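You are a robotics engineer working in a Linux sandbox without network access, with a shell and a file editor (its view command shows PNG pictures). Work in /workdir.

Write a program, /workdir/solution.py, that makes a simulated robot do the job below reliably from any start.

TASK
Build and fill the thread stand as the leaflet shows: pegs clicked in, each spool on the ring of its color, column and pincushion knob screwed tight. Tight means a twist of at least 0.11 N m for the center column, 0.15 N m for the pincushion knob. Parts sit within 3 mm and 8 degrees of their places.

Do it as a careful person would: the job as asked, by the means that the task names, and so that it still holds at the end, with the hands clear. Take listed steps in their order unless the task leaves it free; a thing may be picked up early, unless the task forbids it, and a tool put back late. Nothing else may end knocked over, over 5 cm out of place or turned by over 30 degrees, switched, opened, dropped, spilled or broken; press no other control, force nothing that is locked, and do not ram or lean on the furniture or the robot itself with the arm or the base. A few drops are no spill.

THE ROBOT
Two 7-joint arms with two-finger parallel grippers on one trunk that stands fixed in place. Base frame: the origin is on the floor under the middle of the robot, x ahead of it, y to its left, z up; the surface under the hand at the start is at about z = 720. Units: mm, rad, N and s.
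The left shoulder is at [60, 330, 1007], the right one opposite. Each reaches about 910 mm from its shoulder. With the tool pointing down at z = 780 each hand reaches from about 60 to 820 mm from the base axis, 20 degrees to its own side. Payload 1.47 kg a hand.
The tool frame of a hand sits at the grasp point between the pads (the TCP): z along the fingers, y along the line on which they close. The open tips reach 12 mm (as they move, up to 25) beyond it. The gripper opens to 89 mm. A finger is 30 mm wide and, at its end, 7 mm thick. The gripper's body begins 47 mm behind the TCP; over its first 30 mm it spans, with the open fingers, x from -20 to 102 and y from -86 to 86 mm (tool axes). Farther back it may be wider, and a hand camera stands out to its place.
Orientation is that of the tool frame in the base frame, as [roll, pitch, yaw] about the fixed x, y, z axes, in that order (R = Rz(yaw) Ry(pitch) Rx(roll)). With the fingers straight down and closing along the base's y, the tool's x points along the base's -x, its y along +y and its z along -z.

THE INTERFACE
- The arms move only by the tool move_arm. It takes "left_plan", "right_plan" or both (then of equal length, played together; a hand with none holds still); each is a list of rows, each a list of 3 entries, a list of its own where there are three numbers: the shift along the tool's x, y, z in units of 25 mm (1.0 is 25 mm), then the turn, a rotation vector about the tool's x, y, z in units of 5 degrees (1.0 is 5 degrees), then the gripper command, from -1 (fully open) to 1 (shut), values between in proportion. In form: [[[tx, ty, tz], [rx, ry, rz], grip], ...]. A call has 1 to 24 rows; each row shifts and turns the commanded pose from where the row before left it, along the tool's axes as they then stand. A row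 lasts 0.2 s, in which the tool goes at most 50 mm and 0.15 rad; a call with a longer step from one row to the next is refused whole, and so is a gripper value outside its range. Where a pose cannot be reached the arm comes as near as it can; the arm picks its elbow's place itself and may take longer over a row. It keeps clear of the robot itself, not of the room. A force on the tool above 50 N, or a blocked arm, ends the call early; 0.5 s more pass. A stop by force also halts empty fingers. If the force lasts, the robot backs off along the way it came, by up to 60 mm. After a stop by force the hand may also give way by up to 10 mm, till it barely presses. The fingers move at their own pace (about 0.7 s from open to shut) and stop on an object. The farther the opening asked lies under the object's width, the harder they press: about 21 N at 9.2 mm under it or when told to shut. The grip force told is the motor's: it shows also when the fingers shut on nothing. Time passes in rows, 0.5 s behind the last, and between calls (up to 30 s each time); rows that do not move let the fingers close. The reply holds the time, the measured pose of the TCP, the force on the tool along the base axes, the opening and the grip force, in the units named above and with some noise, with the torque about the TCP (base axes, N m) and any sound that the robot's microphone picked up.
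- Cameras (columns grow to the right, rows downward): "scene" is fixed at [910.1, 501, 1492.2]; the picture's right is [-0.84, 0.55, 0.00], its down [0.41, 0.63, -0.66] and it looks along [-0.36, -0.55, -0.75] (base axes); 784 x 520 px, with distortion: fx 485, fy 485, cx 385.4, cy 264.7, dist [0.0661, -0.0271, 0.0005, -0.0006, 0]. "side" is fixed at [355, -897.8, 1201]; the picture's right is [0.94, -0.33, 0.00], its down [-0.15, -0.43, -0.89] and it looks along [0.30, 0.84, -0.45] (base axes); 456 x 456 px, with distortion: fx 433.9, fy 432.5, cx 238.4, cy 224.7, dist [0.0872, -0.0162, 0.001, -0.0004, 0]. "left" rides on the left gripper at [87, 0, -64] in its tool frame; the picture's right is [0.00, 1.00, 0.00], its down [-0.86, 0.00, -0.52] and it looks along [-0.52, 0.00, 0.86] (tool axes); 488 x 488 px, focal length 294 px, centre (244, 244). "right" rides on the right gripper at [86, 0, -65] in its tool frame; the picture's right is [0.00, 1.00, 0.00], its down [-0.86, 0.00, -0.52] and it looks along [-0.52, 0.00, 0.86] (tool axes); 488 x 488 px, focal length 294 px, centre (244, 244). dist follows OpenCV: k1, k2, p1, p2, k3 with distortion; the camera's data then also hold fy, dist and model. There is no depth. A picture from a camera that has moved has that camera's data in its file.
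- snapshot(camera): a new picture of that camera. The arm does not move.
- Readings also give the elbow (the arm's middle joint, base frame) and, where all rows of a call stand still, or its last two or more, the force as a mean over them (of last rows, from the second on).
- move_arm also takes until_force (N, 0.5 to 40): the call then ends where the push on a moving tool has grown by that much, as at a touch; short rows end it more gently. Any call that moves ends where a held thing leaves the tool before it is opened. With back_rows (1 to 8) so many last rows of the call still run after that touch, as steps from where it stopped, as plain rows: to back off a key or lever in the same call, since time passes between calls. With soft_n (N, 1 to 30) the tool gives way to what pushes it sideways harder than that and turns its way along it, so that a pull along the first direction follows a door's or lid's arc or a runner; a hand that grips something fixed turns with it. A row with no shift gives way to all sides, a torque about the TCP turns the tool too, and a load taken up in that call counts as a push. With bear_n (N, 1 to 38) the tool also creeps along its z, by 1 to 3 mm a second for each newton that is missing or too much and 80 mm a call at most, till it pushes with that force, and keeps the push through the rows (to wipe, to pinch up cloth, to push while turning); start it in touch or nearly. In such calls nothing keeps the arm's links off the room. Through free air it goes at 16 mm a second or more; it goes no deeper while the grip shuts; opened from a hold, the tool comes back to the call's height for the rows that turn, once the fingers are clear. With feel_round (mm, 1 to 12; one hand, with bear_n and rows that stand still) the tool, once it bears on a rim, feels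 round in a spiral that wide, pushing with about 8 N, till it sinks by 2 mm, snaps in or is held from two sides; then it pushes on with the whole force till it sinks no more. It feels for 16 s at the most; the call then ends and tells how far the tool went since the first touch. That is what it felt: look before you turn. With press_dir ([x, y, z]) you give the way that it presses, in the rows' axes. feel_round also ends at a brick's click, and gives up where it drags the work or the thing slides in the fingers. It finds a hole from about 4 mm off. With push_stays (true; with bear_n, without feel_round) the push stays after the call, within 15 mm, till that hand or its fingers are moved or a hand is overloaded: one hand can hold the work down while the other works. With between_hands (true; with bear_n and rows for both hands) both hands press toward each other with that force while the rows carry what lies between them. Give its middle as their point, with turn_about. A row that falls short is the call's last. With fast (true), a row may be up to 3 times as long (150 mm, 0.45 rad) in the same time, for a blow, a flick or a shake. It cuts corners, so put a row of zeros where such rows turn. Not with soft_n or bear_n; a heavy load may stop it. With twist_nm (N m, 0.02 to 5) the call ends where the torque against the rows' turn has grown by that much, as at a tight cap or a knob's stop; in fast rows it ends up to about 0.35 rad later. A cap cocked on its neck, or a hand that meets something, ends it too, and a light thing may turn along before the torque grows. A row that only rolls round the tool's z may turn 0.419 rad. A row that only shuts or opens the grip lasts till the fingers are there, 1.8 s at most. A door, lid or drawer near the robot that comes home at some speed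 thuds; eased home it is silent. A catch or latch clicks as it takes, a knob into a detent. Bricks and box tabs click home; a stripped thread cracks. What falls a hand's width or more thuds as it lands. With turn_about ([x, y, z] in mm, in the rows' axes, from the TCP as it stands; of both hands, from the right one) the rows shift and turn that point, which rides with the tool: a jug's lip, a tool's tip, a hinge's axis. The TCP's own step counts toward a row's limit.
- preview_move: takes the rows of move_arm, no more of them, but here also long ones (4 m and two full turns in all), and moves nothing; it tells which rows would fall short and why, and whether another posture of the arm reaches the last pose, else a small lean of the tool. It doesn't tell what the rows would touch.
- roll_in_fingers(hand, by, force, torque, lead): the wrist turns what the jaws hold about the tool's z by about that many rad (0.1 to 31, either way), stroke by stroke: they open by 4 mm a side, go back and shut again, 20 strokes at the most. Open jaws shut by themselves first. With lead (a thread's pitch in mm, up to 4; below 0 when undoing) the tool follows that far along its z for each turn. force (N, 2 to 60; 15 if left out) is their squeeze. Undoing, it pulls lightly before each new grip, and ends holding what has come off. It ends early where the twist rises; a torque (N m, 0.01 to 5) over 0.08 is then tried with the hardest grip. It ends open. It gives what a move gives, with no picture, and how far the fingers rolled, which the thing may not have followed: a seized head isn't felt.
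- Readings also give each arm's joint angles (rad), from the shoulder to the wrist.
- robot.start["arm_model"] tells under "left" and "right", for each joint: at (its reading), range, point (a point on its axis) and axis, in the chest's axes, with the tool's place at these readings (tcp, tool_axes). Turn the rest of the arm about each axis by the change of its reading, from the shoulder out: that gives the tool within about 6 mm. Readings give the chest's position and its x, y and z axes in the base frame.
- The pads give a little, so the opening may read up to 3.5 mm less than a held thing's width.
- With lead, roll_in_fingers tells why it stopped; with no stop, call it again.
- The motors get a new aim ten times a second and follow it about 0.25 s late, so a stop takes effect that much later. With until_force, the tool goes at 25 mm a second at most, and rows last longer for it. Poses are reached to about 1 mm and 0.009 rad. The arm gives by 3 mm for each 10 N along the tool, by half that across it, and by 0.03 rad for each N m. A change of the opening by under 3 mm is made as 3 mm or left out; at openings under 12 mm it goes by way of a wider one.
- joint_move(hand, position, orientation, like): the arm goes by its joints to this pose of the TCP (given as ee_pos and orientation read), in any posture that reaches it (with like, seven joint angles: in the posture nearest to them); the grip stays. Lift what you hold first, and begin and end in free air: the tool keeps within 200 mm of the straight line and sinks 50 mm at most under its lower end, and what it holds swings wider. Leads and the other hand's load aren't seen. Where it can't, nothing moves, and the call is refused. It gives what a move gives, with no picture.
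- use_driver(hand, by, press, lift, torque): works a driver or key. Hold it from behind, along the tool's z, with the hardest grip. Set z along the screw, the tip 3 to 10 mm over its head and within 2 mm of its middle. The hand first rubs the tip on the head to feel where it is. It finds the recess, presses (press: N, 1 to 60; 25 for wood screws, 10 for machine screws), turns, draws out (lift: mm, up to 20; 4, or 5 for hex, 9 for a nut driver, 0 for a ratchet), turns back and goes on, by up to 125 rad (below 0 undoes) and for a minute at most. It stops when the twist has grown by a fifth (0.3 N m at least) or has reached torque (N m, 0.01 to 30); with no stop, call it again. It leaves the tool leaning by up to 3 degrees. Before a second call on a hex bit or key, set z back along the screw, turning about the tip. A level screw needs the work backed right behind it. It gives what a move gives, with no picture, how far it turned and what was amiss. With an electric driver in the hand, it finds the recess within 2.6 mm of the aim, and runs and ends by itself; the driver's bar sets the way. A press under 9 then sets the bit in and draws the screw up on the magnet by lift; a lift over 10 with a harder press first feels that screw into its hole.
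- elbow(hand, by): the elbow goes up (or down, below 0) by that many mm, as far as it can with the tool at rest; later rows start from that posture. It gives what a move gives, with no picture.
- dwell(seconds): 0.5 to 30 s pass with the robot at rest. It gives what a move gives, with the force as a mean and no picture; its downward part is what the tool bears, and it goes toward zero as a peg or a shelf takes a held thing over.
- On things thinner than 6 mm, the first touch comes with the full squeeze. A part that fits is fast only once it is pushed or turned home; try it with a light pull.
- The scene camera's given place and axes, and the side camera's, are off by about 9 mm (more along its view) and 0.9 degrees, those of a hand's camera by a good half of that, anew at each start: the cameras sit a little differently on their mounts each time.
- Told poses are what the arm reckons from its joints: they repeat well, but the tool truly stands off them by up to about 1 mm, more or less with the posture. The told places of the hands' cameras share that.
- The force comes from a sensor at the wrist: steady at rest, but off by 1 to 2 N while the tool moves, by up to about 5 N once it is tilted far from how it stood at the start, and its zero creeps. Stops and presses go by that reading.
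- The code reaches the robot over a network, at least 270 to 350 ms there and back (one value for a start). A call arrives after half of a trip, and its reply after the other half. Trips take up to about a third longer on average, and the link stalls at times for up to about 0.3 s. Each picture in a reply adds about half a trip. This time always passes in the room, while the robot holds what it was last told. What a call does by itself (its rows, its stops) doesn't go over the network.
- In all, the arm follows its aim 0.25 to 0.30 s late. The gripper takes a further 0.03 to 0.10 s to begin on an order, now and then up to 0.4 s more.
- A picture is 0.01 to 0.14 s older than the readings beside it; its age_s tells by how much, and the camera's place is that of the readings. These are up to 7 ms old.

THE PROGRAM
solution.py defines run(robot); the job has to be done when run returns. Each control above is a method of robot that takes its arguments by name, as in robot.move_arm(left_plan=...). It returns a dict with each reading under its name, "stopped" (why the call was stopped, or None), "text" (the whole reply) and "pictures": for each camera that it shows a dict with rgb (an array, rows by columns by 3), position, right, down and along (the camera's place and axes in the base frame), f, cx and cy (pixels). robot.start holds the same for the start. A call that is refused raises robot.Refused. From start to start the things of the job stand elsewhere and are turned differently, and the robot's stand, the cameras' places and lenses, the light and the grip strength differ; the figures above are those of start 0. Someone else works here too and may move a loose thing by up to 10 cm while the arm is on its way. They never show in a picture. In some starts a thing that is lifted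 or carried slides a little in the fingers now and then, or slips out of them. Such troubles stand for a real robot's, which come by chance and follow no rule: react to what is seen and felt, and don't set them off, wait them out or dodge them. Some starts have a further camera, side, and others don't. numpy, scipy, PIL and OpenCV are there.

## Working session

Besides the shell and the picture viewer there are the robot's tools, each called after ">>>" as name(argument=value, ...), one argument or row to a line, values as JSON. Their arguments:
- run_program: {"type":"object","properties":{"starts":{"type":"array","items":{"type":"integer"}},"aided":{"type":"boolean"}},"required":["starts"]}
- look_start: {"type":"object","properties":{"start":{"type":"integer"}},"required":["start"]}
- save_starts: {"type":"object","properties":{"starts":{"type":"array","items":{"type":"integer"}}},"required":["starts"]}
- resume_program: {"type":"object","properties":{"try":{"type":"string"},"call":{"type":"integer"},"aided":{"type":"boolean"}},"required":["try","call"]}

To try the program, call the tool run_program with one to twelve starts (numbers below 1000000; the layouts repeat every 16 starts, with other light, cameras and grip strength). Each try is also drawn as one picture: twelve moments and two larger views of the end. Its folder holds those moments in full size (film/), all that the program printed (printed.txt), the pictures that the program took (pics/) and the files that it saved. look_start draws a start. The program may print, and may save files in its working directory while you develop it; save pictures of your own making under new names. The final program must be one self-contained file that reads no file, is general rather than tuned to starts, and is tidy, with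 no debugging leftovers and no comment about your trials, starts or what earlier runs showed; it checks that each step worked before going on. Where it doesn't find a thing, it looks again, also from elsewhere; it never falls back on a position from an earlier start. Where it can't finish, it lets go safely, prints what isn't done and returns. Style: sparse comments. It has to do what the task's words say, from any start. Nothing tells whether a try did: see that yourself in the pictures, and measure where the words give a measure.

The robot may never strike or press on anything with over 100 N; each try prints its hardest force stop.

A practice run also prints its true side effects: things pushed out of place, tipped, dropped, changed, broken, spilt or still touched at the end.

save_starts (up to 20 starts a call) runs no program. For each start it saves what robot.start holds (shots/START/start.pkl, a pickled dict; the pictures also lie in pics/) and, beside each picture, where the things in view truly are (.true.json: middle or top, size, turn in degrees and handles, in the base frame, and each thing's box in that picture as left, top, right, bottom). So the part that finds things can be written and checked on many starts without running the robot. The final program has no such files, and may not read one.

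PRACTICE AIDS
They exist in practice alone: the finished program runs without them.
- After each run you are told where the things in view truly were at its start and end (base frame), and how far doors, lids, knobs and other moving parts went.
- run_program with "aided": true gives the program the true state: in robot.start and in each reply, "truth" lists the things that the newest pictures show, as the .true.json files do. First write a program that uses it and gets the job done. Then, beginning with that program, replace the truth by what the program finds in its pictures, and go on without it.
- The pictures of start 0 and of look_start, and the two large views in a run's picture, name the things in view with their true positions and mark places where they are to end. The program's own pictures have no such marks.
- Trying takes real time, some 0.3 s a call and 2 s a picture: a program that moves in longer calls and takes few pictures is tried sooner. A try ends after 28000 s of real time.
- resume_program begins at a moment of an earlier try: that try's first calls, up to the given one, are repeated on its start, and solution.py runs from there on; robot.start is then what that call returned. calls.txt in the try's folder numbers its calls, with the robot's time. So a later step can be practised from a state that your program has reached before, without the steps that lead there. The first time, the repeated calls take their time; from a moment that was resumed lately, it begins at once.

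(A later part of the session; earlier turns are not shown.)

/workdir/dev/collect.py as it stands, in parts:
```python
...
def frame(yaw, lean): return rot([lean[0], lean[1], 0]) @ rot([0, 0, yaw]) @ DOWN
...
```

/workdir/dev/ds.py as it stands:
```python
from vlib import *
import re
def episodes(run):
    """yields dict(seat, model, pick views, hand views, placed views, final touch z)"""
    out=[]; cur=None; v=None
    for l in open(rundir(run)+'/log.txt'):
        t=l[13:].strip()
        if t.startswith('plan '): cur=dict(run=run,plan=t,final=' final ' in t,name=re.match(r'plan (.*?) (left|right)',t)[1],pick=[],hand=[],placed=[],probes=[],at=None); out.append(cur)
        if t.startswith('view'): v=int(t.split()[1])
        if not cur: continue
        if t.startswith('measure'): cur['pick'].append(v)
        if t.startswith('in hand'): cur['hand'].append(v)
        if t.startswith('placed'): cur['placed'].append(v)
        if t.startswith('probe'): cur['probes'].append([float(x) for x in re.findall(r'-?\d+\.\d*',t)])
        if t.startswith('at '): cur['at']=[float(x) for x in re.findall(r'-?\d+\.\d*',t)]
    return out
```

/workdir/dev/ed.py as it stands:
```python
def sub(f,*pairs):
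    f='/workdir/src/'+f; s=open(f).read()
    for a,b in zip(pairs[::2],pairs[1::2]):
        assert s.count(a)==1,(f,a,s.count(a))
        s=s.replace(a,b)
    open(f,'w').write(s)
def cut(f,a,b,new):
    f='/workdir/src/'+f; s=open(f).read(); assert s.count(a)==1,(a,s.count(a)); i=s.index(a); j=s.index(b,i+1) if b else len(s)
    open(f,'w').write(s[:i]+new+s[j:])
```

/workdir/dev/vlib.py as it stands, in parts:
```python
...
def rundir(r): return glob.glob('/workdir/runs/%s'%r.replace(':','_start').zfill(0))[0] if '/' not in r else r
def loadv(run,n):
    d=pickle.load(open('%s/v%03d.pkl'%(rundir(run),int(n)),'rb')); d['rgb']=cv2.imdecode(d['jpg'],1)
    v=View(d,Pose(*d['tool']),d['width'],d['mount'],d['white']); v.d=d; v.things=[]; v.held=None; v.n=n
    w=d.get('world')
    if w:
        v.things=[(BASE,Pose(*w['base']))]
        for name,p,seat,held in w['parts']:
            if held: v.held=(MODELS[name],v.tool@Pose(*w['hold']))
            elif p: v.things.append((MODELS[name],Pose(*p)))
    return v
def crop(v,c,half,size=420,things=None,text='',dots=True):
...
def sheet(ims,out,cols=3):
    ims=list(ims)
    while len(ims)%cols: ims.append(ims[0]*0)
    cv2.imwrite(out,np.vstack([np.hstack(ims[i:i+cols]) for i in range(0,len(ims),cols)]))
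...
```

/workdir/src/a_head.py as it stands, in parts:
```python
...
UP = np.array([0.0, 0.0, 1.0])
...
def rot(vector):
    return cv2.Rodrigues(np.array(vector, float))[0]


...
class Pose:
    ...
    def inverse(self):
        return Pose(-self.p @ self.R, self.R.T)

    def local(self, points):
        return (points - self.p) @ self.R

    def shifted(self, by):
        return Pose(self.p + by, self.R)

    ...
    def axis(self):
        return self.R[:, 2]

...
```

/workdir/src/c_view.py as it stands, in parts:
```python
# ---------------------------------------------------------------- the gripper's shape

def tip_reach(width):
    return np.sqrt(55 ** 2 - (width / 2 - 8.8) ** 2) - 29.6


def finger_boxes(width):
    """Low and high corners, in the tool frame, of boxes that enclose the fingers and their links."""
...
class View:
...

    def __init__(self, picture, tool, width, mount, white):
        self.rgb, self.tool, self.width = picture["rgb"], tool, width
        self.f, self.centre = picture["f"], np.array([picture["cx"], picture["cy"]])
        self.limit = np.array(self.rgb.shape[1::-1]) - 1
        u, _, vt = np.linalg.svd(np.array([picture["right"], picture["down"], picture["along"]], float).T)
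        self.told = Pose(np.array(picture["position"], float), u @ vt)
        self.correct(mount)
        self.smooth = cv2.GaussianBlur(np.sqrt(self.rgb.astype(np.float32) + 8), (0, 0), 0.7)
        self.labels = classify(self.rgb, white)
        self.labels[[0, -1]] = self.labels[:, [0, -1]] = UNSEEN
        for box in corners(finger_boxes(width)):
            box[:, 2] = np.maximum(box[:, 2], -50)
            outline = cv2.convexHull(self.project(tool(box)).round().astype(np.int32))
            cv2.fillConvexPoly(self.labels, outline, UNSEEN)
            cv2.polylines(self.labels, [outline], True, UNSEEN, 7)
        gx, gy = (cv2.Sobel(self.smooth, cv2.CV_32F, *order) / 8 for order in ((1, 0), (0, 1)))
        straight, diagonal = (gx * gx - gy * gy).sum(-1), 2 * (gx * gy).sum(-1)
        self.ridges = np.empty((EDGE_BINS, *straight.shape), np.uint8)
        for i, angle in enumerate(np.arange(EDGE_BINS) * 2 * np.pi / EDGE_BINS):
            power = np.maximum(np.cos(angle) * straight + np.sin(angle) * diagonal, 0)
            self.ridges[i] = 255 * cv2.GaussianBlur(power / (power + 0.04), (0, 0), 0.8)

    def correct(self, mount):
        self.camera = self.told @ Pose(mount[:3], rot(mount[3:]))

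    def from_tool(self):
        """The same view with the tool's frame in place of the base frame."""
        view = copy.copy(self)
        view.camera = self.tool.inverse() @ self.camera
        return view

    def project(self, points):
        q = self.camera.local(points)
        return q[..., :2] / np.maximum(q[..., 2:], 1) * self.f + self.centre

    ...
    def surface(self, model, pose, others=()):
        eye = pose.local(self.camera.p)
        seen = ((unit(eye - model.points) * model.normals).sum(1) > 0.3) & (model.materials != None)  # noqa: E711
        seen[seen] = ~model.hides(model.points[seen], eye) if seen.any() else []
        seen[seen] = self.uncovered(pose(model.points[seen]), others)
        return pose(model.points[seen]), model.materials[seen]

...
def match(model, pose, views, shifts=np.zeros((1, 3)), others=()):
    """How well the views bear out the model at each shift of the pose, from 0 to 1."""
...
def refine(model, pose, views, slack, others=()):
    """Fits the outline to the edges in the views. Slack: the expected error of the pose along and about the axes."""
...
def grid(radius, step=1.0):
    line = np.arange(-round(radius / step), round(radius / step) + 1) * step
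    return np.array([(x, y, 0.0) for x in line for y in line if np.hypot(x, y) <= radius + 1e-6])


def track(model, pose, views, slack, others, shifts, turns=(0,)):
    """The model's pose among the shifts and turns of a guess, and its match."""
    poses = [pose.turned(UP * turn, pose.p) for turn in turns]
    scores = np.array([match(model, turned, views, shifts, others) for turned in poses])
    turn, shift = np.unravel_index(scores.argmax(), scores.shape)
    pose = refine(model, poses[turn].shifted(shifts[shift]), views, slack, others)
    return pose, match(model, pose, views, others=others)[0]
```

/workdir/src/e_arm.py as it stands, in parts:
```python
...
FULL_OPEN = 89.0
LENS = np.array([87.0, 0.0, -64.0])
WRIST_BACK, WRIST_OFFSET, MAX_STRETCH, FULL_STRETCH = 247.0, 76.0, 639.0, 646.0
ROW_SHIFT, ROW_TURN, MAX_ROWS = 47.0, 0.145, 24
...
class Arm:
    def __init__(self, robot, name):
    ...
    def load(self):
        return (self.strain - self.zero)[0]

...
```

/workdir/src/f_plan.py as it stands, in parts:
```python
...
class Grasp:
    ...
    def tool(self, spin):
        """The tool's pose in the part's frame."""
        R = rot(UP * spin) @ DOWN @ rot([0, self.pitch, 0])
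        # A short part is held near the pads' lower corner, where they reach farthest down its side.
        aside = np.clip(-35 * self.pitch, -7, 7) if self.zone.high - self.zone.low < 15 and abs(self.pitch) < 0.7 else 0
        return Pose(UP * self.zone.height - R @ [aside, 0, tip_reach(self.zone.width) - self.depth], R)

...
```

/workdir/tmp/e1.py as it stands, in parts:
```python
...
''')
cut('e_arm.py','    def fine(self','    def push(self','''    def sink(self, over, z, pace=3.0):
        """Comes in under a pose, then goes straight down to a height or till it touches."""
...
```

```bash
cd /workdir/dev; python3 - <<'EOF'
from ds import *
for run in ('009:22','009:28'):
  for e in episodes(run):
    if 'spool' in e['name']:
      for n in e['hand'][:2]:
        d=pickle.load(open('%s/v%03d.pkl'%(rundir(run),n),'rb')); t=Pose(*d['tool']); R=np.array([d['right'],d['down'],d['along']]).T
        print(run,n,d['hand'],t.local(d['position']).round(2),(t.R.T@R).round(4)[[0,2],0],(t.R.T@R).round(4)[0,2])
EOF
cat ../runs/009_start22/pics/*left.json | head -40; ls ../runs/009_start22/pics | head
```

```text
009:22 60 left [ 85.98  -0.71 -64.84] [ 0.0011 -0.0008] -0.5173
009:22 61 left [ 86.15  -1.07 -64.27] [-0.0001 -0.0012] -0.5192
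009:22 65 right [ 86.89  -1.11 -64.44] [-0.0008  0.0004] -0.5178
009:22 66 right [ 86.8   -1.29 -63.66] [-0.0001  0.0015] -0.517
009:22 70 right [ 87.71  -0.34 -64.06] [-0.0008  0.0012] -0.5165
009:22 71 right [ 87.29  -0.33 -63.84] [-0.0009  0.0012] -0.5151
009:22 80 right [ 87.28   1.41 -64.55] [ 0.0002 -0.0014] -0.5158
009:22 83 right [ 87.69   0.05 -63.94] [0.0012 0.0006] -0.5156
009:22 84 right [ 87.6    0.01 -64.41] [0.001  0.0011] -0.5176
009:22 93 right [ 87.58  -0.07 -63.78] [0.0009 0.0014] -0.5167
009:22 94 right [ 87.54  -0.08 -63.73] [0.0009 0.0015] -0.5169
009:22 103 right [ 87.89  -0.27 -63.78] [-0.0001  0.0003] -0.5162
009:22 104 right [ 87.86  -0.19 -63.69] [0.001  0.0003] -0.5171
009:22 113 right [ 87.78   0.01 -63.28] [-0.0005  0.0016] -0.5154
009:22 114 right [ 87.23   0.22 -64.17] [-0.0009  0.    ] -0.5167
009:22 123 left [ 86.22   0.79 -64.54] [-0.0001 -0.    ] -0.5156
009:22 124 left [ 86.23   0.97 -64.61] [0.0004 0.0008] -0.5166
009:28 70 left [ 85.88  -1.52 -64.78] [-0.0018 -0.0027] -0.5162
009:28 71 left [ 86.31  -0.84 -65.26] [-0.0031 -0.0017] -0.5171
009:28 75 right [ 85.23  -0.81 -64.47] [-0.0021 -0.0018] -0.5186
009:28 76 right [ 86.41  -1.89 -64.07] [-0.0015 -0.0013] -0.5186
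009:28 86 right [ 86.63  -1.44 -63.8 ] [-0.0025 -0.0006] -0.5188
009:28 87 right [ 87.31  -0.95 -64.1 ] [-0.0022  0.0016] -0.5184
009:28 91 right [ 88.09   0.05 -64.93] [-0.0015  0.0015] -0.5174
009:28 94 left [ 85.39  -0.19 -64.63] [-0.0027 -0.0011] -0.5167
009:28 95 left [ 85.08   0.49 -65.28] [-0.0027  0.0003] -0.5153
009:28 99 right [ 85.25   0.41 -64.  ] [-0.0024 -0.0027] -0.5165
009:28 100 right [ 85.41   0.49 -63.84] [-0.0008 -0.0019] -0.5154
009:28 104 right [ 85.34  -0.54 -64.24] [-0.0032 -0.0005] -0.5172
009:28 105 right [ 85.39  -0.28 -63.56] [-0.0017 -0.0024] -0.5186
{"position": [358.7, 127.0, 1120.0], "right": [-0.0002, 1.0, -0.0009], "down": [0.8561, 0.0006, 0.5168], "along": [0.5168, -0.0006, -0.8561], "f": 293.8, "cx": 244.0, "cy": 244.0, "age_s": 0.088}{"position": [398.6, 382.0, 1050.1], "right": [-0.5548, 0.8321, 0.0004], "down": [0.7134, 0.4755, 0.5147], "along": [0.428, 0.2859, -0.8574], "f": 293.8, "cx": 244.0, "cy": 244.0, "age_s": 0.092}{"position": [575.2, 359.0, 1035.5], "right": [-0.4479, 0.8941, 0.0006], "down": [0.6906, 0.3455, 0.6354], "along": [0.568, 0.2851, -0.7722], "f": 293.8, "cx": 244.0, "cy": 244.0, "age_s": 0.107}{"position": [565.8, 110.7, 1035.4], "right": [-0.001, 1.0, -0.0019], "down": [0.7707, 0.002, 0.6372], "along": [0.6372, -0.0009, -0.7707], "f": 293.8, "cx": 244.0, "cy": 244.0, "age_s": 0.105}{"position": [384.5, 122.9, 1049.3], "right": [0.1383, 0.9904, 0.0004], "down": [0.8479, -0.1186, 0.5167], "along": [0.5118, -0.0711, -0.8562], "f": 293.8, "cx": 244.0, "cy": 244.0, "age_s": 0.106}{"position": [507.4, -29.9, 877.5], "right": [0.2437, 0.9698, -0.0014], "down": [0.6479, -0.1617, 0.7444], "along": [0.7217, -0.1823, -0.6677], "f": 293.8, "cx": 244.0, "cy": 244.0, "age_s": 0.094}{"position": [536.3, -111.6, 940.1], "right":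 [-0.3949, 0.9187, 0.0017], "down": [0.788, 0.3377, 0.5148], "along": [0.4723, 0.2046, -0.8573], "f": 293.8, "cx": 244.0, "cy": 244.0, "age_s": 0.095}{"position": [598.7, -150.6, 905.6], "right": [-0.8923, 0.4515, -0.0025], "down": [0.3859, 0.7654, 0.5151], "along": [0.2344, 0.4586, -0.8571], "f": 293.8, "cx": 244.0, "cy": 244.0, "age_s": 0.098}{"position": [665.5, -147.6, 924.1], "right": [-0.9725, -0.2329, 0.0003], "down": [-0.2103, 0.8789, 0.4281], "along": [-0.0999, 0.4163, -0.9037], "f": 293.8, "cx": 244.0, "cy": 244.0, "age_s": 0.089}{"position": [674.0, -85.5, 931.4], "right": [-0.5957, -0.8032, 0.001], "down": [-0.7878, 0.5846, 0.1941], "along": [-0.1565, 0.1148, -0.981], "f": 293.8, "cx": 244.0, "cy": 244.0, "age_s": 0.11}{"position": [548.0, 124.6, 905.0], "right": [-1.0, 0.0007, -0.0001], "down": [0.0006, 0.8548, 0.5191], "along": [0.0004, 0.5191, -0.8548], "f": 293.8, "cx": 244.0, "cy": 244.0, "age_s": 0.091}{"position": [549.5, 49.6, 894.2], "right": [-1.0, 0.0006, 0.0001], "down": [0.0006, 0.8545, 0.5195], "along": [0.0002, 0.5195, -0.8545], "f": 293.8, "cx": 244.0, "cy": 244.0, "age_s": 0.094}{"position": [648.8, 6.8, 903.0], "right": [0.8565, -0.5162, -0.0005], "down": [-0.4405, -0.7314, 0.5207], "along": [-0.2691, -0.4458, -0.8538], "f": 293.8, "cx": 244.0, "cy": 244.0, "age_s": 0.091}{"position": [688.4, 69.8, 887.1], "right": [0.8567, -0.5159, -0.0006], "down": [-0.4424, -0.7351, 0.5137], "along": [-0.2655, -0.4398, -0.8579], "f": 293.8, "cx": 244.0, "cy": 244.0, "age_s": 0.097}{"position": [539.2, 178.3, 906.0], "right": [-0.646, 0.7634, 0.0028], "down": [0.6542, 0.5517, 0.5173], "along": [0.3935, 0.3359, -0.8557], "f": 293.8, "cx": 244.0, "cy": 244.0, "age_s": 0.101}{"position": [483.8, 131.3, 894.9], "right": [-0.6449, 0.7643, 0.0025], "down": [0.6556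, 0.5514, 0.5158], "along": [0.3928, 0.3342, -0.8567], "f": 293.8, "cx": 244.0, "cy": 244.0, "age_s": 0.097}{"position": [578.9, -31.9, 903.2], "right": [0.0194, 0.9998, -0.001], "down": [0.8576, -0.0162, 0.514], "along": [0.5139, -0.0109, -0.8578], "f": 293.8, "cx": 244.0, "cy": 244.0, "age_s": 0.088}{"position": [501.9, -31.6, 909.0], "right": [0.0176, 0.9998, 0.0026], "down": [0.8527, -0.0163, 0.5222], "along": [0.5221, -0.007, -0.8528], "f": 293.8, "cx": 244.0, "cy": 244.0, "age_s": 0.115}{"position": [503.4, -31.2, 912.1], "right": [0.0217, 0.9997, 0.0107], "down": [0.8559, -0.024, 0.5165], "along": [0.5167, -0.0021, -0.8562], "f": 293.8, "cx": 244.0, "cy": 244.0, "age_s": 0.108}{"position": [724.6, 336.5, 884.2], "right": [-0.8683, -0.4959, -0.0047], "down": [-0.4636, 0.8084, 0.3627], "along": [-0.1761, 0.3171, -0.9319], "f": 293.8, "cx": 244.0, "cy": 244.0, "age_s": 0.097}{"position": [763.2, 270.8, 888.3], "right": [-0.8684, -0.4959, 0.0028], "down": [-0.462, 0.8111, 0.3586], "along": [-0.1801, 0.3102, -0.9334], "f": 293.8, "cx": 244.0, "cy": 244.0, "age_s": 0.117}{"position": [708.3, -36.0, 961.6], "right": [-0.0144, -0.9999, -0.0026], "down": [-0.9331, 0.0126, 0.3595], "along": [-0.3594, 0.0076, -0.9332], "f": 293.8, "cx": 244.0, "cy": 244.0, "age_s": 0.11}{"position": [765.8, -36.8, 929.7], "right": [-0.0126, -0.9999, 0.0027], "down": [-0.9344, 0.0128, 0.3559], "along": [-0.3559, 0.002, -0.9345], "f": 293.8, "cx": 244.0, "cy": 244.0, "age_s": 0.105}{"position": [765.6, -36.7, 915.0], "right": [-0.0132, -0.9999, 0.0031], "down": [-0.9348, 0.0134, 0.3548], "along": [-0.3548, 0.0018, -0.9349], "f": 293.8, "cx": 244.0, "cy": 244.0, "age_s": 0.101}{"position": [509.6, -23.0, 884.8], "right": [0.1676, 0.9858, -0.005], "down": [0.8405, -0.1402, 0.5234], "along": [0.5153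, -0.0919, -0.8521], "f": 293.8, "cx": 244.0, "cy": 244.0, "age_s": 0.1}{"position": [436.5, -8.8, 873.5], "right": [0.169, 0.9856, -0.0032], "down": [0.8432, -0.1428, 0.5183], "along": [0.5104, -0.0903, -0.8552], "f": 293.8, "cx": 244.0, "cy": 244.0, "age_s": 0.116}{"position": [576.8, -40.2, 922.3], "right": [-0.5534, 0.8329, 0.0016], "down": [0.7124, 0.4724, 0.519], "along": [0.4315, 0.2884, -0.8547], "f": 293.8, "cx": 244.0, "cy": 244.0, "age_s": 0.1}{"position": [503.8, -32.2, 916.9], "right": [0.0132, 0.9999, -0.0094], "down": [0.8562, -0.0065, 0.5166], "along": [0.5164, -0.0149, -0.8562], "f": 293.8, "cx": 244.0, "cy": 244.0, "age_s": 0.108}{"position": [503.2, -32.6, 901.0], "right": [0.0132, 0.9999, -0.0097], "down": [0.8564, -0.0063, 0.5164], "along": [0.5163, -0.0152, -0.8563], "f": 293.8, "cx": 244.0, "cy": 244.0, "age_s": 0.112}{"position": [577.3, -39.2, 922.0], "right": [-0.5489, 0.8358, -0.0072], "down": [0.7127, 0.4725, 0.5185], "along": [0.4368, 0.2795, -0.855], "f": 293.8, "cx": 244.0, "cy": 244.0, "age_s": 0.097}{"position": [609.1, -102.0, 922.6], "right": [-0.952, -0.3061, -0.0087], "down": [-0.267, 0.816, 0.5128], "along": [-0.1499, 0.4904, -0.8585], "f": 293.8, "cx": 244.0, "cy": 244.0, "age_s": 0.106}000_left.json
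000_left.png
000_right.json
000_right.png
000_scene.json
000_scene.png
000_side.json
000_side.png
005_right.json
005_right.png
```

```bash
cd /workdir; head -20 runs/010_start17/calls.txt | cut -c1-200; grep -rl "snapshot" runs/00[2-4]*/printed.txt runs/00[2-4]*/log.txt 2>/dev/null | head; python3 - <<'EOF'
import pickle,numpy as np
from scipy.spatial.transform import Rotation
for s in range(8):
    d=pickle.load(open('/workdir/shots/%d/start.pkl'%s,'rb'))
    for h in ('left','right'):
        R=Rotation.from_euler('xyz',d[h+'_orientation']).as_matrix(); p=d['pictures'][h]
        print(s,h,((np.array(p['position'])-d[h+'_ee_pos'])@R).round(2),(np.array(p['along'])@R).round(4),(np.array(p['right'])@R).round(4),p['f'])
print(d.keys())
EOF
grep -n "snapshot" runs/002*/solution.py runs/003*/solution.py runs/004*/solution.py | head
```

```text
1 2.1 s joint_move
2 4.5 s joint_move
3 5.8 s move_arm
4 6.2 s snapshot
5 8.5 s move_arm
6 8.8 s snapshot
7 11.6 s move_arm
8 12.0 s snapshot
9 14.2 s move_arm
10 14.6 s snapshot
11 17.5 s move_arm
12 17.8 s snapshot
13 20.5 s move_arm
14 20.9 s snapshot
15 23.2 s move_arm
16 23.5 s snapshot
17 26.1 s move_arm
18 26.5 s snapshot
19 29.2 s move_arm
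20 29.5 s snapshot
0 left [ 87.7    1.08 -64.1 ] [-0.5176 -0.0033  0.8557] [-0.0015  1.      0.0028] 293.8
0 right [ 87.32  -0.99 -63.52] [-0.5176 -0.0015  0.8557] [-8.0e-04  1.0e+00  1.1e-03] 293.8
1 left [ 85.6    0.19 -64.6 ] [-0.5179  0.001   0.8555] [ 1.5e-03  1.0e+00 -2.0e-04] 293.8
1 right [ 86.7    1.03 -64.3 ] [-0.5179  0.0018  0.8555] [ 0.001   1.     -0.0016] 293.8
2 left [ 86.9    0.69 -64.6 ] [-0.516  -0.0009  0.8566] [-6.e-04  1.e+00  7.e-04] 293.8
2 right [ 87.4   -0.11 -64.2 ] [-0.5159 -0.0019  0.8566] [-0.0015  1.      0.0014] 293.8
3 left [ 85.6  -0.7 -64.6] [-0.5173  0.0009  0.8558] [ 7.e-04  1.e+00 -5.e-04] 293.8
3 right [ 85.5    0.69 -64.1 ] [-5.164e-01 -7.000e-04  8.563e-01] [2.e-04 1.e+00 9.e-04] 293.8
4 left [ 87.1   -0.09 -64.6 ] [-5.178e-01  7.000e-04  8.555e-01] [ 5.e-04  1.e+00 -6.e-04] 293.8
4 right [ 86.    -1.45 -63.8 ] [-5.182e-01  6.000e-04  8.553e-01] [ 0.e+00  1.e+00 -7.e-04] 293.8
5 left [ 87.3    0.13 -64.6 ] [-0.5168  0.      0.8561] [-6.e-04  1.e+00 -4.e-04] 293.8
5 right [ 86.6   -1.38 -64.  ] [-5.164e-01 -4.000e-04  8.563e-01] [-7.e-04  1.e+00  0.e+00] 293.8
6 left [ 86.53  -0.18 -64.13] [-0.5161  0.0012  0.8566] [ 1.5e-03  1.0e+00 -5.0e-04] 293.8
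6 right [ 86.7   0.9 -64. ] [-5.166e-01 -7.000e-04  8.562e-01] [4.e-04 1.e+00 1.e-03] 293.8
7 left [ 85.9   -0.53 -64.9 ] [-5.168e-01 -4.000e-04  8.561e-01] [8.e-04 1.e+00 1.e-03] 293.8
7 right [ 85.5    0.63 -63.7 ] [-5.171e-01  3.000e-04  8.559e-01] [ 2.e-04  1.e+00 -3.e-04] 293.8
dict_keys(['stopped', 'text', 'clock', 'left_ee_pos', 'left_orientation', 'left_ft_force', 'left_wrist_torque', 'left_gripper_width', 'left_grip_force', 'left_joint angles', 'left_elbow', 'right_ee_pos', 'right_orientation', 'right_ft_force', 'right_wrist_torque', 'right_gripper_width', 'right_grip_force', 'right_joint angles', 'right_elbow', 'chest position', 'chest axes', 'pictures', 'arm_model'])
runs/002_start0/solution.py:44:        r = s.r.snapshot(camera=cam)
runs/003_start2/solution.py:53:        r = s.r.snapshot(camera=cam)
runs/003_start2/solution.py:72:    r = robot.snapshot(camera='right'); print(r.keys(), r['text'])
runs/004_start2/solution.py:53:        r = s.r.snapshot(camera=cam)
```

```bash
cd /workdir/dev; head -c 1500 ../runs/003_start2/printed.txt; echo; python3 - <<'EOF'
from ds import *
for run in ('009:22','009:28','010:28'):
  D={'left':[],'right':[]}
  for f in sorted(glob.glob(rundir(run)+'/v*.pkl')):
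    d=pickle.load(open(f,'rb')); D[d['hand']].append((Pose(*d['tool']),np.array(d['position']),f[-7:-4]))
  for h,L in D.items():
    A=np.vstack([np.c_[t.R,np.eye(3)] for t,c,_ in L]); y=np.concatenate([c-t.p for t,c,_ in L])
    x=np.linalg.lstsq(A,y,rcond=None)[0]; r=(A@x-y).reshape(-1,3)
    print(run,h,len(L),x.round(2),'res',r.std(0).round(2))
    if run!='009:22' and h=='right':
        for t,c,n in L[:34]: print('   ',n,t.p.round(0),round(t.R[1,1],2),(c-t([86.5,0,-64.3])).round(2))
EOF
```

```text
go [ 400.  400. 1000.] left [400.1, 400.5, 999.5] [-3.14, 0.0, 3.14] F [0.2, 0.6, -0.1] T [-0.08, 0.03, 0.0] w 88.7 0.0 None clock 2.1
dict_keys(['stopped', 'text', 'taken', 'truth', 'pictures']) taken
go [601.8 -65.  899.6] right [602.3, -65.3, 898.7] [-3.14, 0.002, -3.141] F [0.1, 0.4, -0.1] T [-0.04, 0.01, -0.01] w 88.7 0.1 None clock 5.0
go [643.4 -65.  830.8] right [643.9, -65.9, 830.2] [-3.14, 0.002, -3.141] F [-0.1, -0.1, 0.1] T [0.02, -0.02, 0.0] w 88.7 0.0 None clock 7.2
go [645.9 -70.2 830.8] right [646.4, -71.0, 830.7] [3.141, -0.002, -2.243] F [-0.4, 0.3, -0.2] T [-0.02, -0.04, 0.01] w 88.7 0.1 None clock 10.5
go [670.5 -65.  828.7] right [665.1, -68.0, 829.2] [3.119, -0.244, -2.964] F [0.3, 0.0, 0.6] T [-0.02, 0.01, 0.01] w 88.7 0.1 None clock 13.1
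    | right hand out of reach, approached as far as the arm can: row 6 (row 6: the arm is stretched; short by 3.0 mm and 0.052 rad)
go [645.9 -59.8 830.8] right [645.8, -58.6, 830.5] [-3.14, -0.004, 2.246] F [-0.1, 0.1, 0.0] T [-0.02, -0.01, 0.01] w 88.7 0.1 None clock 16.4
go [650.3 -53.2 839.4] right [649.9, -52.3, 838.9] [3.138, 0.0, 1.546] F [0.0, 0.1, 0.0] T [0.0, 0.0, 0.0] w 88.7 0.0 None clock 19.2
go [658.7 -57.  839.4] right [658.4, -56.1, 839.2] [3.14, 0.002, 0.747] F [0.0, 0.2, -0.1] T [-0.02, -0.01, 0.0] w 88.7 0.1 None clock 22.2
go [657.4 -84.1 828.7] right [657.2, -83.1, 827.3] [-3.142, -0.299, 1.948] F [0.0, 0.2, 0.5] T [-0.05, -0.01, 0.0] w 88.7 0.0 None clock 25.9
go [620.5 -65.  816.7] right [619.5, 
009:22 left 30 [ 86.27   0.1  -65.17  -0.     0.87  -0.44] res [0.28 0.24 0.34]
009:22 right 97 [ 86.27   0.04 -64.45  -1.26  -0.12  -0.43] res [0.25 0.27 0.28]
009:28 left 50 [ 86.28   0.04 -64.35   0.37   1.03   0.44] res [0.25 0.27 0.28]
009:28 right 96 [ 86.28  -0.01 -64.72  -1.31   0.52  -0.76] res [0.22 0.28 0.28]
    001 [ 470. -429.  985.] 0.83 [-1.1  -0.39 -0.6 ]
    002 [ 658. -402.  985.] 0.89 [-1.05  0.12 -1.27]
    003 [ 660. -111.  984.] 1.0 [-1.22  0.43 -0.22]
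    004 [ 471. -110.  985.] 0.99 [-1.23  0.75 -0.57]
    005 [600. -16. 841.] 0.99 [-1.31  1.33 -0.36]
    006 [612.   6. 875.] 0.88 [-1.47  0.12 -0.27]
    007 [636.   2. 841.] 0.37 [-1.43  0.32 -0.17]
    008 [643.  -4. 852.] -0.32 [-1.6   0.33 -1.01]
    009 [621. -21. 841.] -0.85 [-1.6   0.29 -0.29]
    019 [ 803. -306.  796.] 0.85 [-1.32  0.59 -0.46]
    020 [ 790. -298.  793.] 0.85 [-1.2   0.34 -0.46]
    021 [504. -96. 777.] 0.86 [-1.1   0.6   0.06]
    022 [462. -55. 813.] -0.86 [-0.96  0.72 -0.49]
    023 [516. -98. 788.] -0.86 [-1.53  1.15 -0.39]
    024 [483. -95. 804.] -1.0 [-1.72  0.31 -0.73]
    025 [ 529. -165.  839.] 0.35 [-1.06  0.67 -0.19]
    026 [504. -94. 837.] 0.34 [-1.08 -0.23 -0.57]
    027 [694. -72. 850.] 0.64 [-1.34  0.44 -0.27]
    028 [645. -15. 829.] 0.64 [-1.    0.2  -0.67]
    029 [644. -16. 810.] 0.99 [-1.16  0.65 -0.5 ]
    030 [644. -15. 810.] 0.99 [-1.07  0.59 -0.47]
    031 [644. -15. 809.] 0.99 [-1.26  1.11 -0.35]
    032 [643. -15. 810.] 0.99 [-1.12  0.1  -0.35]
    033 [644. -16. 809.] 0.99 [-1.32  0.62 -0.33]
    034 [644. -15. 810.] 0.98 [-1.11  0.4  -0.46]
    035 [643. -15. 887.] 0.99 [-1.04  0.3  -0.49]
    048 [ 621. -191.  840.] 0.94 [-0.94  0.39 -0.33]
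    049 [ 549. -166.  829.] 0.94 [-0.77  0.54 -0.16]
    050 [664. -46. 839.] 1.0 [-1.52  0.36 -0.77]
    051 [588. -44. 821.] 1.0 [-0.55  0.34 -0.16]
    052 [662. -46. 838.] 1.0 [-1.07  0.75 -0.24]
    053 [588. -44. 821.] 1.0 [-0.87  0.65  0.26]
    054 [ 586. -281.  841.] 0.5 [-0.94  0.69 -0.13]
    055 [ 548. -216.  830.] 0.5 [-0.77  0.13 -0.43]
010:28 left 21 [ 86.29   0.04 -64.82   0.41   0.98  -0.05] res [0.19 0.16 0.3 ]
010:28 right 21 [ 86.25  -0.06 -64.7   -1.35   0.59  -0.69] res [0.25 0.3  0.2 ]
    001 [ 471. -428.  985.] 0.83 [-1.38  0.35 -0.53]
    002 [ 661. -398.  985.] 0.89 [-1.62  0.41 -0.36]
    003 [ 660. -109.  984.] 1.0 [-1.36  0.39 -0.26]
    004 [ 469. -110.  984.] 0.99 [-0.44  0.79 -0.44]
    005 [600. -16. 840.] 0.99 [-1.21  0.43  0.03]
    006 [611.   6. 876.] 0.88 [-1.16  0.49 -0.41]
    007 [636.   1. 841.] 0.37 [-1.41  0.12 -0.05]
    008 [642.  -4. 851.] -0.32 [-1.76  0.17 -0.19]
    009 [620. -22. 842.] -0.86 [-1.64  0.8  -0.18]
    010 [644. -15. 896.] 0.19 [-1.39  0.57 -0.3 ]
    011 [644. -15. 896.] -0.72 [-1.57  0.44 -0.47]
    012 [644. -15. 896.] -0.97 [-1.25 -0.19 -0.57]
    013 [643. -15. 895.] -0.33 [-1.52  0.46  0.03]
    014 [644. -15. 896.] 0.62 [-1.26  0.18 -0.6 ]
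    015 [643. -15. 896.] 1.0 [-1.18  0.86 -0.4 ]
    016 [643. -16. 797.] 1.0 [-0.67  0.44  0.1 ]
    017 [644. -15. 797.] 0.62 [-1.18  0.37 -0.3 ]
    018 [644. -15. 798.] -0.33 [-1.33  0.57 -0.37]
    019 [643. -15. 798.] -0.97 [-1.36  0.87 -0.53]
    020 [644. -16. 798.] -0.72 [-1.71  1.48 -0.2 ]
    021 [644. -16. 798.] 0.19 [-1.49  0.97 -0.1 ]
```

```bash
cd /workdir/dev; cp -r ../src /workdir/tmp/src_009; python3 - <<'EOF'
import sys; sys.path.insert(0,'/workdir/dev')
from ed import *
sub('c_view.py','''# ---------------------------------------------------------------- the gripper's shape

''','''# ---------------------------------------------------------------- the gripper's shape

LENS = np.array([86.3, 0.0, -64.6])
CAMERA = Pose(LENS, rot([0, -0.5432, 0]) @ rot(UP * np.pi / 2))


''',
'''    def __init__(self, picture, tool, width, mount, white):
        self.rgb, self.tool, self.width = picture["rgb"], tool, width
''','''    def __init__(self, picture, width, mount, white):
        self.rgb, self.width = picture["rgb"], width
''',
'''self.project(tool(box))''','''self.project(self.tool(box))''',
'''        self.camera = self.told @ Pose(mount[:3], rot(mount[3:]))
''','''        """The mount holds the camera's shift and turn on the hand, and the shift of its told place in the base frame."""
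        told = self.told.shifted(mount[6:])
        self.tool, self.camera = told @ CAMERA.inverse(), told @ Pose(mount[:3], rot(mount[3:6]))
''')
sub('e_arm.py','''LENS = np.array([87.0, 0.0, -64.0])
''','')
EOF
sed -i "s/v=View(d,Pose(\*d\['tool'\]),d\['width'\],d\['mount'\],d\['white'\])/d['mount']=np.r_[d['mount'],0,0,0][:9]; v=View(d,d['width'],d['mount'],d['white'])/" vlib.py
python3 - <<'EOF'
from vlib import *
v=loadv('009:22',60); print(CAMERA.R.round(3)); t=Pose(*v.d['tool']); print((t.inverse()@v.tool).p,(t.inverse()@v.tool).R.round(4))
EOF
cat > cal3.py <<'EOF'
from ds import *
M=pickle.load(open('/workdir/tmp/mounts.pkl','rb'))
for s in (17,21,22,23,26,28):
    run='009:%d'%s; ys={0:[],1:[]}
    for e in episodes(run):
        if not e['hand'] or 'spool' not in e['name'] and e['name'] not in ('bobbin','knob','tier'): continue
        v=loadv(run,e['hand'][0]); a=int(v.d['hand']=='left'); m=v.held[0]; hold=Pose(*v.d['world']['hold']); r=[]
        for mount in (v.d['mount'],np.r_[M[s,a],0,0,0]):
            v.correct(mount); p,sc=track(m,hold,[v.from_tool()],[3,3,0.5,0.015,0.015,0.02],(),grid(3,0.5))
            r.append(p(m.middle)[1])
        ys[a].append(r)
    for a in (0,1):
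        if ys[a]: y=np.array(ys[a]); print(s,a,'old',y[:,0].round(1),'new',y[:,1].round(1))
EOF
python3 cal3.py
```

```text
[[ 0.    -0.856 -0.517]
 [ 1.     0.     0.   ]
 [ 0.    -0.517  0.856]]
[-0.34833204 -0.56239116 -0.28814292] [[ 1.      0.0011 -0.0005]
 [-0.0011  1.      0.0008]
 [ 0.0005 -0.0008  1.    ]]
17 0 old [-0. -0. -0. -0. -0.] new [0.1 0.  0.  0.  0.1]
17 1 old [0. 0. 0.] new [0.1 0.1 0.1]
21 0 old [0.1 0.1 0.1] new [-0.  -0.1 -0.1]
21 1 old [-0.2 -0.2 -0.2 -0.4] new [-0.  -0.1 -0.1 -0.3]
22 0 old [ 0.  -0.2 -0.1 -0.1 -0.1 -0.1 -0.2] new [ 0.1 -0.   0.2  0.1  0.  -0.  -0.1]
22 1 old [-0.2 -0.1] new [-0.   0.1]
23 0 old [-0.3 -0.4 -0.3 -0.4 -0.3 -0.4 -0.8 -0.3] new [-0.2 -0.3 -0.3 -0.4 -0.2 -0.3 -0.7 -0.2]
23 1 old [-0.2 -0.1 -0.  -0.   0.2 -0.1 -0.3] new [-0.1 -0.   0.   0.   0.3 -0.  -0.3]
26 0 old [-0.2 -0.1 -0.4 -0.2 -0.2 -0.6] new [ 0.1  0.1 -0.2  0.1  0.  -0.2]
26 1 old [-0.  -0.   0.1  0.1 -0.2  0.3] new [-0.2 -0.2 -0.3 -0.1 -0.4  0. ]
28 0 old [-0.  -0.1 -0.2 -0.1 -0.  -0.1  0.  -0.2] new [0.3 0.1 0.1 0.3 0.3 0.3 0.4 0.3]
28 1 old [0.2 0.2 0.2 0.2 0.2] new [0.2 0.2 0.2 0.2 0.2]
```

```bash
cd /workdir/dev; cat > k3.py <<'EOF'
from ds import *
M=pickle.load(open('/workdir/tmp/mounts.pkl','rb'))
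def ld(s,n):
    v=loadv('009:%d'%s,n); v.correct(np.r_[M[s,int(v.d['hand']=='left')],0,0,0]); return v
if __name__=='__main__':
  ims=[]
  for s,name,k in ((28,'orange spool',0),(26,'green spool',0),(23,'peg',0),(23,'peg',1),(23,'bobbin',0),(23,'knob',0)):
    e=[e for e in episodes('009:%d'%s) if e['name']==name and e['hand'] and e['final']][-1]
    v=ld(s,e['hand'][k]); m=v.held[0]; hold=Pose(*v.d['world']['hold'])
    p,sc=track(m,hold,[v.from_tool()],[3,1,2,0.015,0.03,0.02],(),np.vstack([grid(3,0.5)+UP*z for z in (-1,0,1)]))
    print(name,(p.p-hold.p).round(1),p.axis.round(3),sc)
    p=v.tool@p
    ims+=[crop(v,p(m.middle),m.size*0.9,size=500,things=[(m,p)],text='%d %s'%(s,name))]
  sheet(ims,'/workdir/tmp/v.png',3)
EOF
python3 k3.py
```

```text
orange spool [0.8 0.2 0.3] [ 0.009  0.003 -1.   ] 0.810437853046861
green spool [-0.2 -0.1  0.4] [-0.003  0.006 -1.   ] 0.7716589674947941
peg [ 0.1 -0.6 -1. ] [ 0.253 -0.001 -0.967] 0.3211231159130319
peg [ 0.9 -1.3  0.8] [ 0.275  0.002 -0.961] 0.5035124183006536
bobbin [ 1.1 -0.4 -1.3] [ 0.168 -0.001 -0.986] 0.41807082931766304
knob [-0.5 -0.4 -0.2] [ 0.029  0.006 -1.   ] 0.755927946474524
```

View /workdir/tmp/v.png

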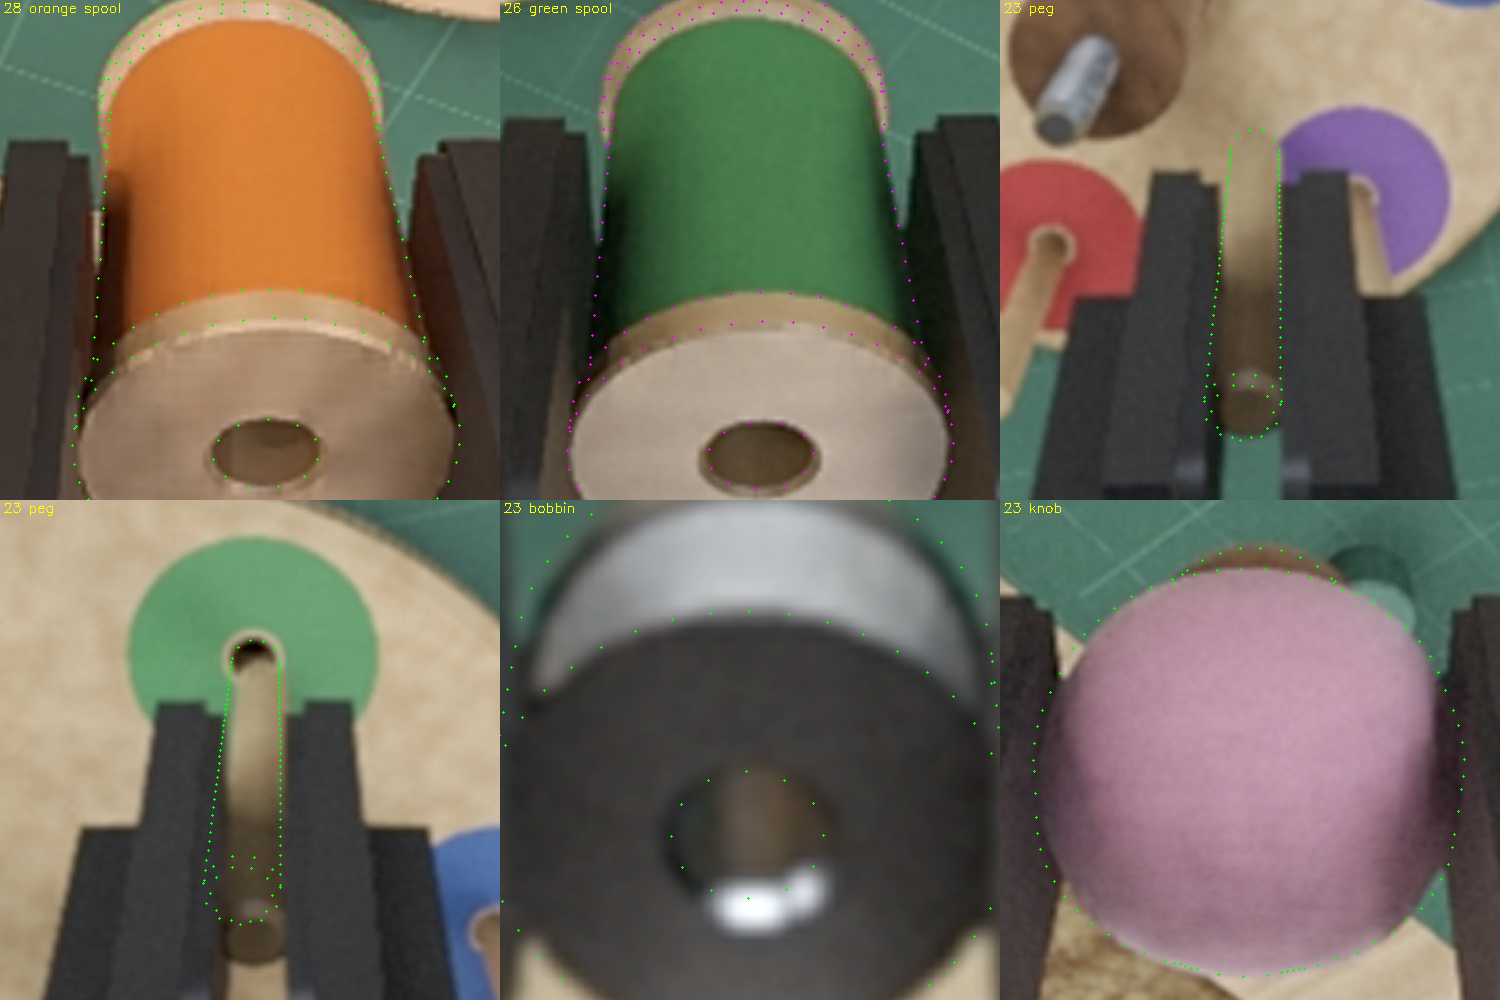

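```bash
cd /workdir/dev; cat > slid2.py <<'EOF'
from k3 import *
for s in map(int,sys.argv[1:]):
    run='009:%d'%s; B={}
    for f in sorted(glob.glob(rundir(run)+'/v*.pkl')):
        d=pickle.load(open(f,'rb')); B.setdefault(d['hand'],[]).append(d['position']-Pose(*d['tool'])(LENS))
    B={h:np.mean(b,0) for h,b in B.items()}
    for e in episodes(run):
        if not e['hand']: continue
        v=ld(s,e['hand'][0]); m=v.held[0]; hold=Pose(*v.d['world']['hold'])
        pv=ld(s,e['pick'][-1]); b=(B[v.d['hand']]@pv.tool.R)*[1,0,1]; hold=hold.shifted(-b)
        out=[]; ref=None
        for n in e['hand'][:3]:
            v=ld(s,n); t=v.from_tool()
            sh=np.array([(x,0,z) for x in np.arange(-4,4.1,.5) for z in np.arange(-3,8.1,0.5)])
            p,sc=track(m,hold,[t],[2,0.3,2,0.005,0.05,0.02],(),sh)
            still=refine(m,hold,[t],[0.7,0.2,0.5,0.003,0.01,0.02])
            # raw change of the picture inside the part
            pts=t.surface(m,hold)[0]; 
            out.append('v%d %s %.2f| %.2f %s a%.2f'%(n,(still.p-hold.p)[[0,2]].round(1),match(m,still,[t])[0],sc,(p.p-hold.p)[[0,2]].round(1),(p.axis-hold.axis)[0]))
        print(s,e['name'][:8].ljust(8),v.d['hand'][0],'  '.join(out),'at',e['at'] and e['at'][2])
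EOF
python3 slid2.py 23 28 | sed 's/\[ */[/g; s/  */ /g'
```

```text
23 column r v21 [-0.7 0.2] 0.66| 0.70 [-0.8 0.5] a0.00 at None
23 column r v24 [-0.7 -0. ] 0.55| 0.64 [-0.7 1.9] a-0.03 at None
23 column l v27 [-0.1 0.5] 0.62| 0.63 [-0.3 0.9] a-0.00 v28 [-0.5 0.5] 0.49| 0.43 [-0.7 1. ] a0.00 at 4.2
23 peg l v38 [0.1 0.1] 0.57| 0.57 [-0.5 0.9] a-0.00 v39 [0.2 0.1] 0.61| 0.65 [1.3 5.6] a0.01 at 8.1
23 peg l v42 [0.6 0.1] 0.49| 0.46 [1.5 -0.6] a-0.01 v43 [0.3 0.1] 0.55| 0.56 [1. -0.9] a0.01 at 8.1
23 peg l v46 [-0.4 0.1] 0.48| 0.65 [-1.4 1.6] a0.00 v47 [0. 0.2] 0.43| 0.43 [-0.8 1.5] a-0.01 at 8.3
23 peg r v50 [-0.7 -0.2] 0.58| 0.57 [-0.8 -0.4] a0.00 v51 [-0.3 -0.1] 0.41| 0.42 [-1.4 8.9] a0.02 at 7.3
23 peg r v54 [-0.6 -0.2] 0.48| 0.45 [-1.4 0.9] a-0.00 v55 [-0.1 -0.2] 0.48| 0.43 [1.1 6.3] a-0.02 at 7.5
23 peg r v58 [-0.4 -0.2] 0.25| 0.25 [1.7 -3.5] a0.02 v59 [0. -0.1] 0.38| 0.43 [3.5 0.4] a0.01 at 8.0
23 yellow s l v62 [-0.2 0.4] 0.67| 0.69 [-1.9 1.1] a0.03 v63 [-0.1 0.2] 0.71| 0.72 [-1.5 0.7] a0.03 at -0.6
23 orange s l v67 [-0.6 0.1] 0.81| 0.81 [-0.8 0.2] a0.01 v68 [-0.7 0.1] 0.70| 0.70 [-3.1 1.3] a0.03 at -0.3
23 red spoo r v72 [-0.9 -0.1] 0.75| 0.75 [-1.1 -0. ] a0.01 v73 [-1.2 -0. ] 0.62| 0.63 [-2.2 0.5] a0.02 at -0.9
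23 purple s l v77 [-0.3 0.3] 0.71| 0.70 [-0.7 0.6] a0.01 v78 [-0.5 0.4] 0.65| 0.65 [-0.9 0.7] a0.01 at 1.2
23 blue spo r v86 [-0.4 0.3] 0.75| 0.75 [-0.7 0.7] a-0.00 at None
23 blue spo r v89 [-0.6 -0.1] 0.73| 0.74 [-1.4 0.3] a0.01 v90 [-1. 0.1] 0.64| 0.66 [-3.5 1.4] a0.03 at -1.2
23 green sp r v94 [-1. -0.1] 0.75| 0.80 [-2.1 0.3] a0.02 v95 [-0.5 0.1] 0.75| 0.74 [-4. 1.] a0.06 at 0.1
23 tier l v99 [0.5 -0.3] 0.68| 0.68 [0.6 -0.4] a0.00 v100 [0.4 -0.2] 0.70| 0.70 [0.5 -0.3] a0.00 at 0.5
23 bobbin l v104 [0. 0.1] 0.62| 0.62 [-1.7 1.6] a0.03 v105 [0.1 0. ] 0.72| 0.73 [-1.5 1.4] a0.03 at 0.1
23 bobbin l v109 [-0.5 -0.6] 0.67| 0.64 [-0.5 -1. ] a0.02 v110 [-0.8 -0.6] 0.67| 0.67 [-1.4 -0.3] a0.03 at -0.0
23 bobbin r v114 [-0.7 -0.7] 0.80| 0.81 [0.1 -1.7] a0.01 v115 [-0.8 -0.7] 0.69| 0.71 [-1.8 -0.1] a0.06 at -0.6
23 bobbin r v119 [-0.4 -0.3] 0.39| 0.42 [-0.2 -0.5] a-0.01 v120 [-0.7 -0.3] 0.33| 0.34 [-3.1 -0.3] a0.12 at 0.2
23 knob r v124 [0.5 -0.5] 0.72| 0.71 [1.2 -1.7] a-0.00 at None
23 knob r v127 [-0.4 0.9] 0.71| 0.71 [-0.9 2. ] a-0.01 at None
23 knob l v130 [0.7 0. ] 0.74| 0.74 [0.4 -0.3] a0.03 v131 [0.9 -0.7] 0.70| 0.70 [0.7 -1.1] a0.03 at 6.9
28 column r v21 [0.5 0.5] 0.40| 0.40 [0. 1.3] a-0.00 at None
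28 column r v24 [0.5 1. ] 0.43| 0.55 [-0.8 5.1] a-0.01 at None
28 column r v27 [-0.7 1.3] 0.42| 0.42 [-1. 1.5] a0.01 v28 [-1. 1.3] 0.40| 0.39 [-1.3 1.7] a0.01 at 4.2
28 peg l v38 [-0.1 0. ] 0.55| 0.52 [0.2 -0.9] a0.02 v39 [-0.1 0.1] 0.49| 0.63 [3.4 3. ] a0.01 at 7.6
28 peg l v42 [-0.6 0. ] 0.50| 0.56 [-2.5 2.9] a-0.01 v43 [-0.2 0.1] 0.47| 0.51 [-1.8 2.7] a-0.02 at 8.0
28 peg l v46 [-0.6 0. ] 0.19| 0.18 [2.6 8.7] a-0.01 v47 [-0.1 -0. ] 0.39| 0.40 [-1.2 2. ] a-0.02 at 8.1
28 peg r v50 [-0.1 -0.1] 0.67| 0.65 [-0.3 0.4] a-0.01 v51 [0.3 0.2] 0.66| 0.65 [0.8 -0.3] a-0.02 v52 [1.7 0.5] 0.64| 0.64 [1.3 2.7] a0.00 at 8.1
28 peg r v56 [1.3 0.3] 0.50| 0.43 [0.6 3.5] a-0.03 v57 [0.9 0.3] 0.55| 0.58 [-0.3 4.4] a-0.03 v58 [1.9 0.6] 0.50| 0.47 [-0.4 4.8] a0.03 at 7.6
28 peg r v62 [0.8 -0. ] 0.47| 0.52 [-1.3 3.8] a0.02 v63 [0.7 -0. ] 0.55| 0.57 [2.3 6.8] a0.02 at 7.3
28 yellow s l v70 [0. -0.2] 0.77| 0.75 [1.1 -0.7] a-0.01 v71 [-0.8 -0. ] 0.63| 0.69 [-3.2 1.1] a0.03 at -0.3
28 orange s r v75 [-0.2 0.6] 0.78| 0.80 [-0.5 0.9] a0.01 v76 [-0.3 0.7] 0.70| 0.73 [-2.3 1.8] a0.02 v77 [-0.2 0.5] 0.76| 0.78 [-0.6 1. ] a0.01 at -1.0
28 red spoo r v86 [1.1 0.5] 0.66| 0.77 [0.1 2.8] a-0.03 v87 [1. 0.3] 0.60| 0.70 [-0. 2.8] a-0.03 at 2.2
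28 purple s r v91 [-0.2 0.8] 0.59| 0.63 [-0.3 2.6] a-0.05 at None
28 purple s l v94 [-0.7 0.3] 0.66| 0.64 [-1. 0.7] a0.01 v95 [-0.7 0.1] 0.63| 0.66 [-1.5 0.7] a0.02 at -0.0
28 blue spo r v99 [-0.4 0.8] 0.74| 0.75 [-1. 1.5] a0.01 v100 [-0.4 0.9] 0.68| 0.68 [-3.3 2.7] a0.03 at 0.2
28 green sp r v104 [-0.3 1.1] 0.77| 0.80 [-1. 1.8] a0.01 v105 [-0.2 0.1] 0.65| 0.78 [-2.9 2.6] a0.03 at 0.7
28 tier l v109 [0. -0.4] 0.77| 0.76 [0.1 -0.5] a0.00 v110 [-0.1 -0.3] 0.75| 0.74 [-0. -0.4] a0.00 at 0.5
28 bobbin l v114 [-0.2 -0.4] 0.72| 0.71 [0.7 -1.3] a0.00 v115 [-0.4 -0.3] 0.72| 0.71 [-1.4 0.4] a0.03 at -0.2
28 bobbin l v119 [-0.3 -0.3] 0.71| 0.71 [0.7 -1.3] a0.01 v120 [-0.5 -0.2] 0.67| 0.69 [-1.8 0.9] a0.04 at 0.1
28 bobbin r v124 [0.8 0. ] 0.75| 0.75 [-3.2 3. ] a0.04 v125 [0.5 0.2] 0.70| 0.72 [-0.2 0.7] a0.01 at -0.2
28 bobbin r v129 [1. 0.5] 0.57| 0.50 [-0.8 1.9] a0.03 v130 [0.6 0.5] 0.46| 0.46 [-3. 3.7] a0.05 at 0.7
28 knob r v135 [0.7 0.4] 0.67| 0.71 [-0.1 0.7] a0.04 v136 [1.4 0.1] 0.66| 0.62 [2.1 -0.5] a0.00 at 7.7
```

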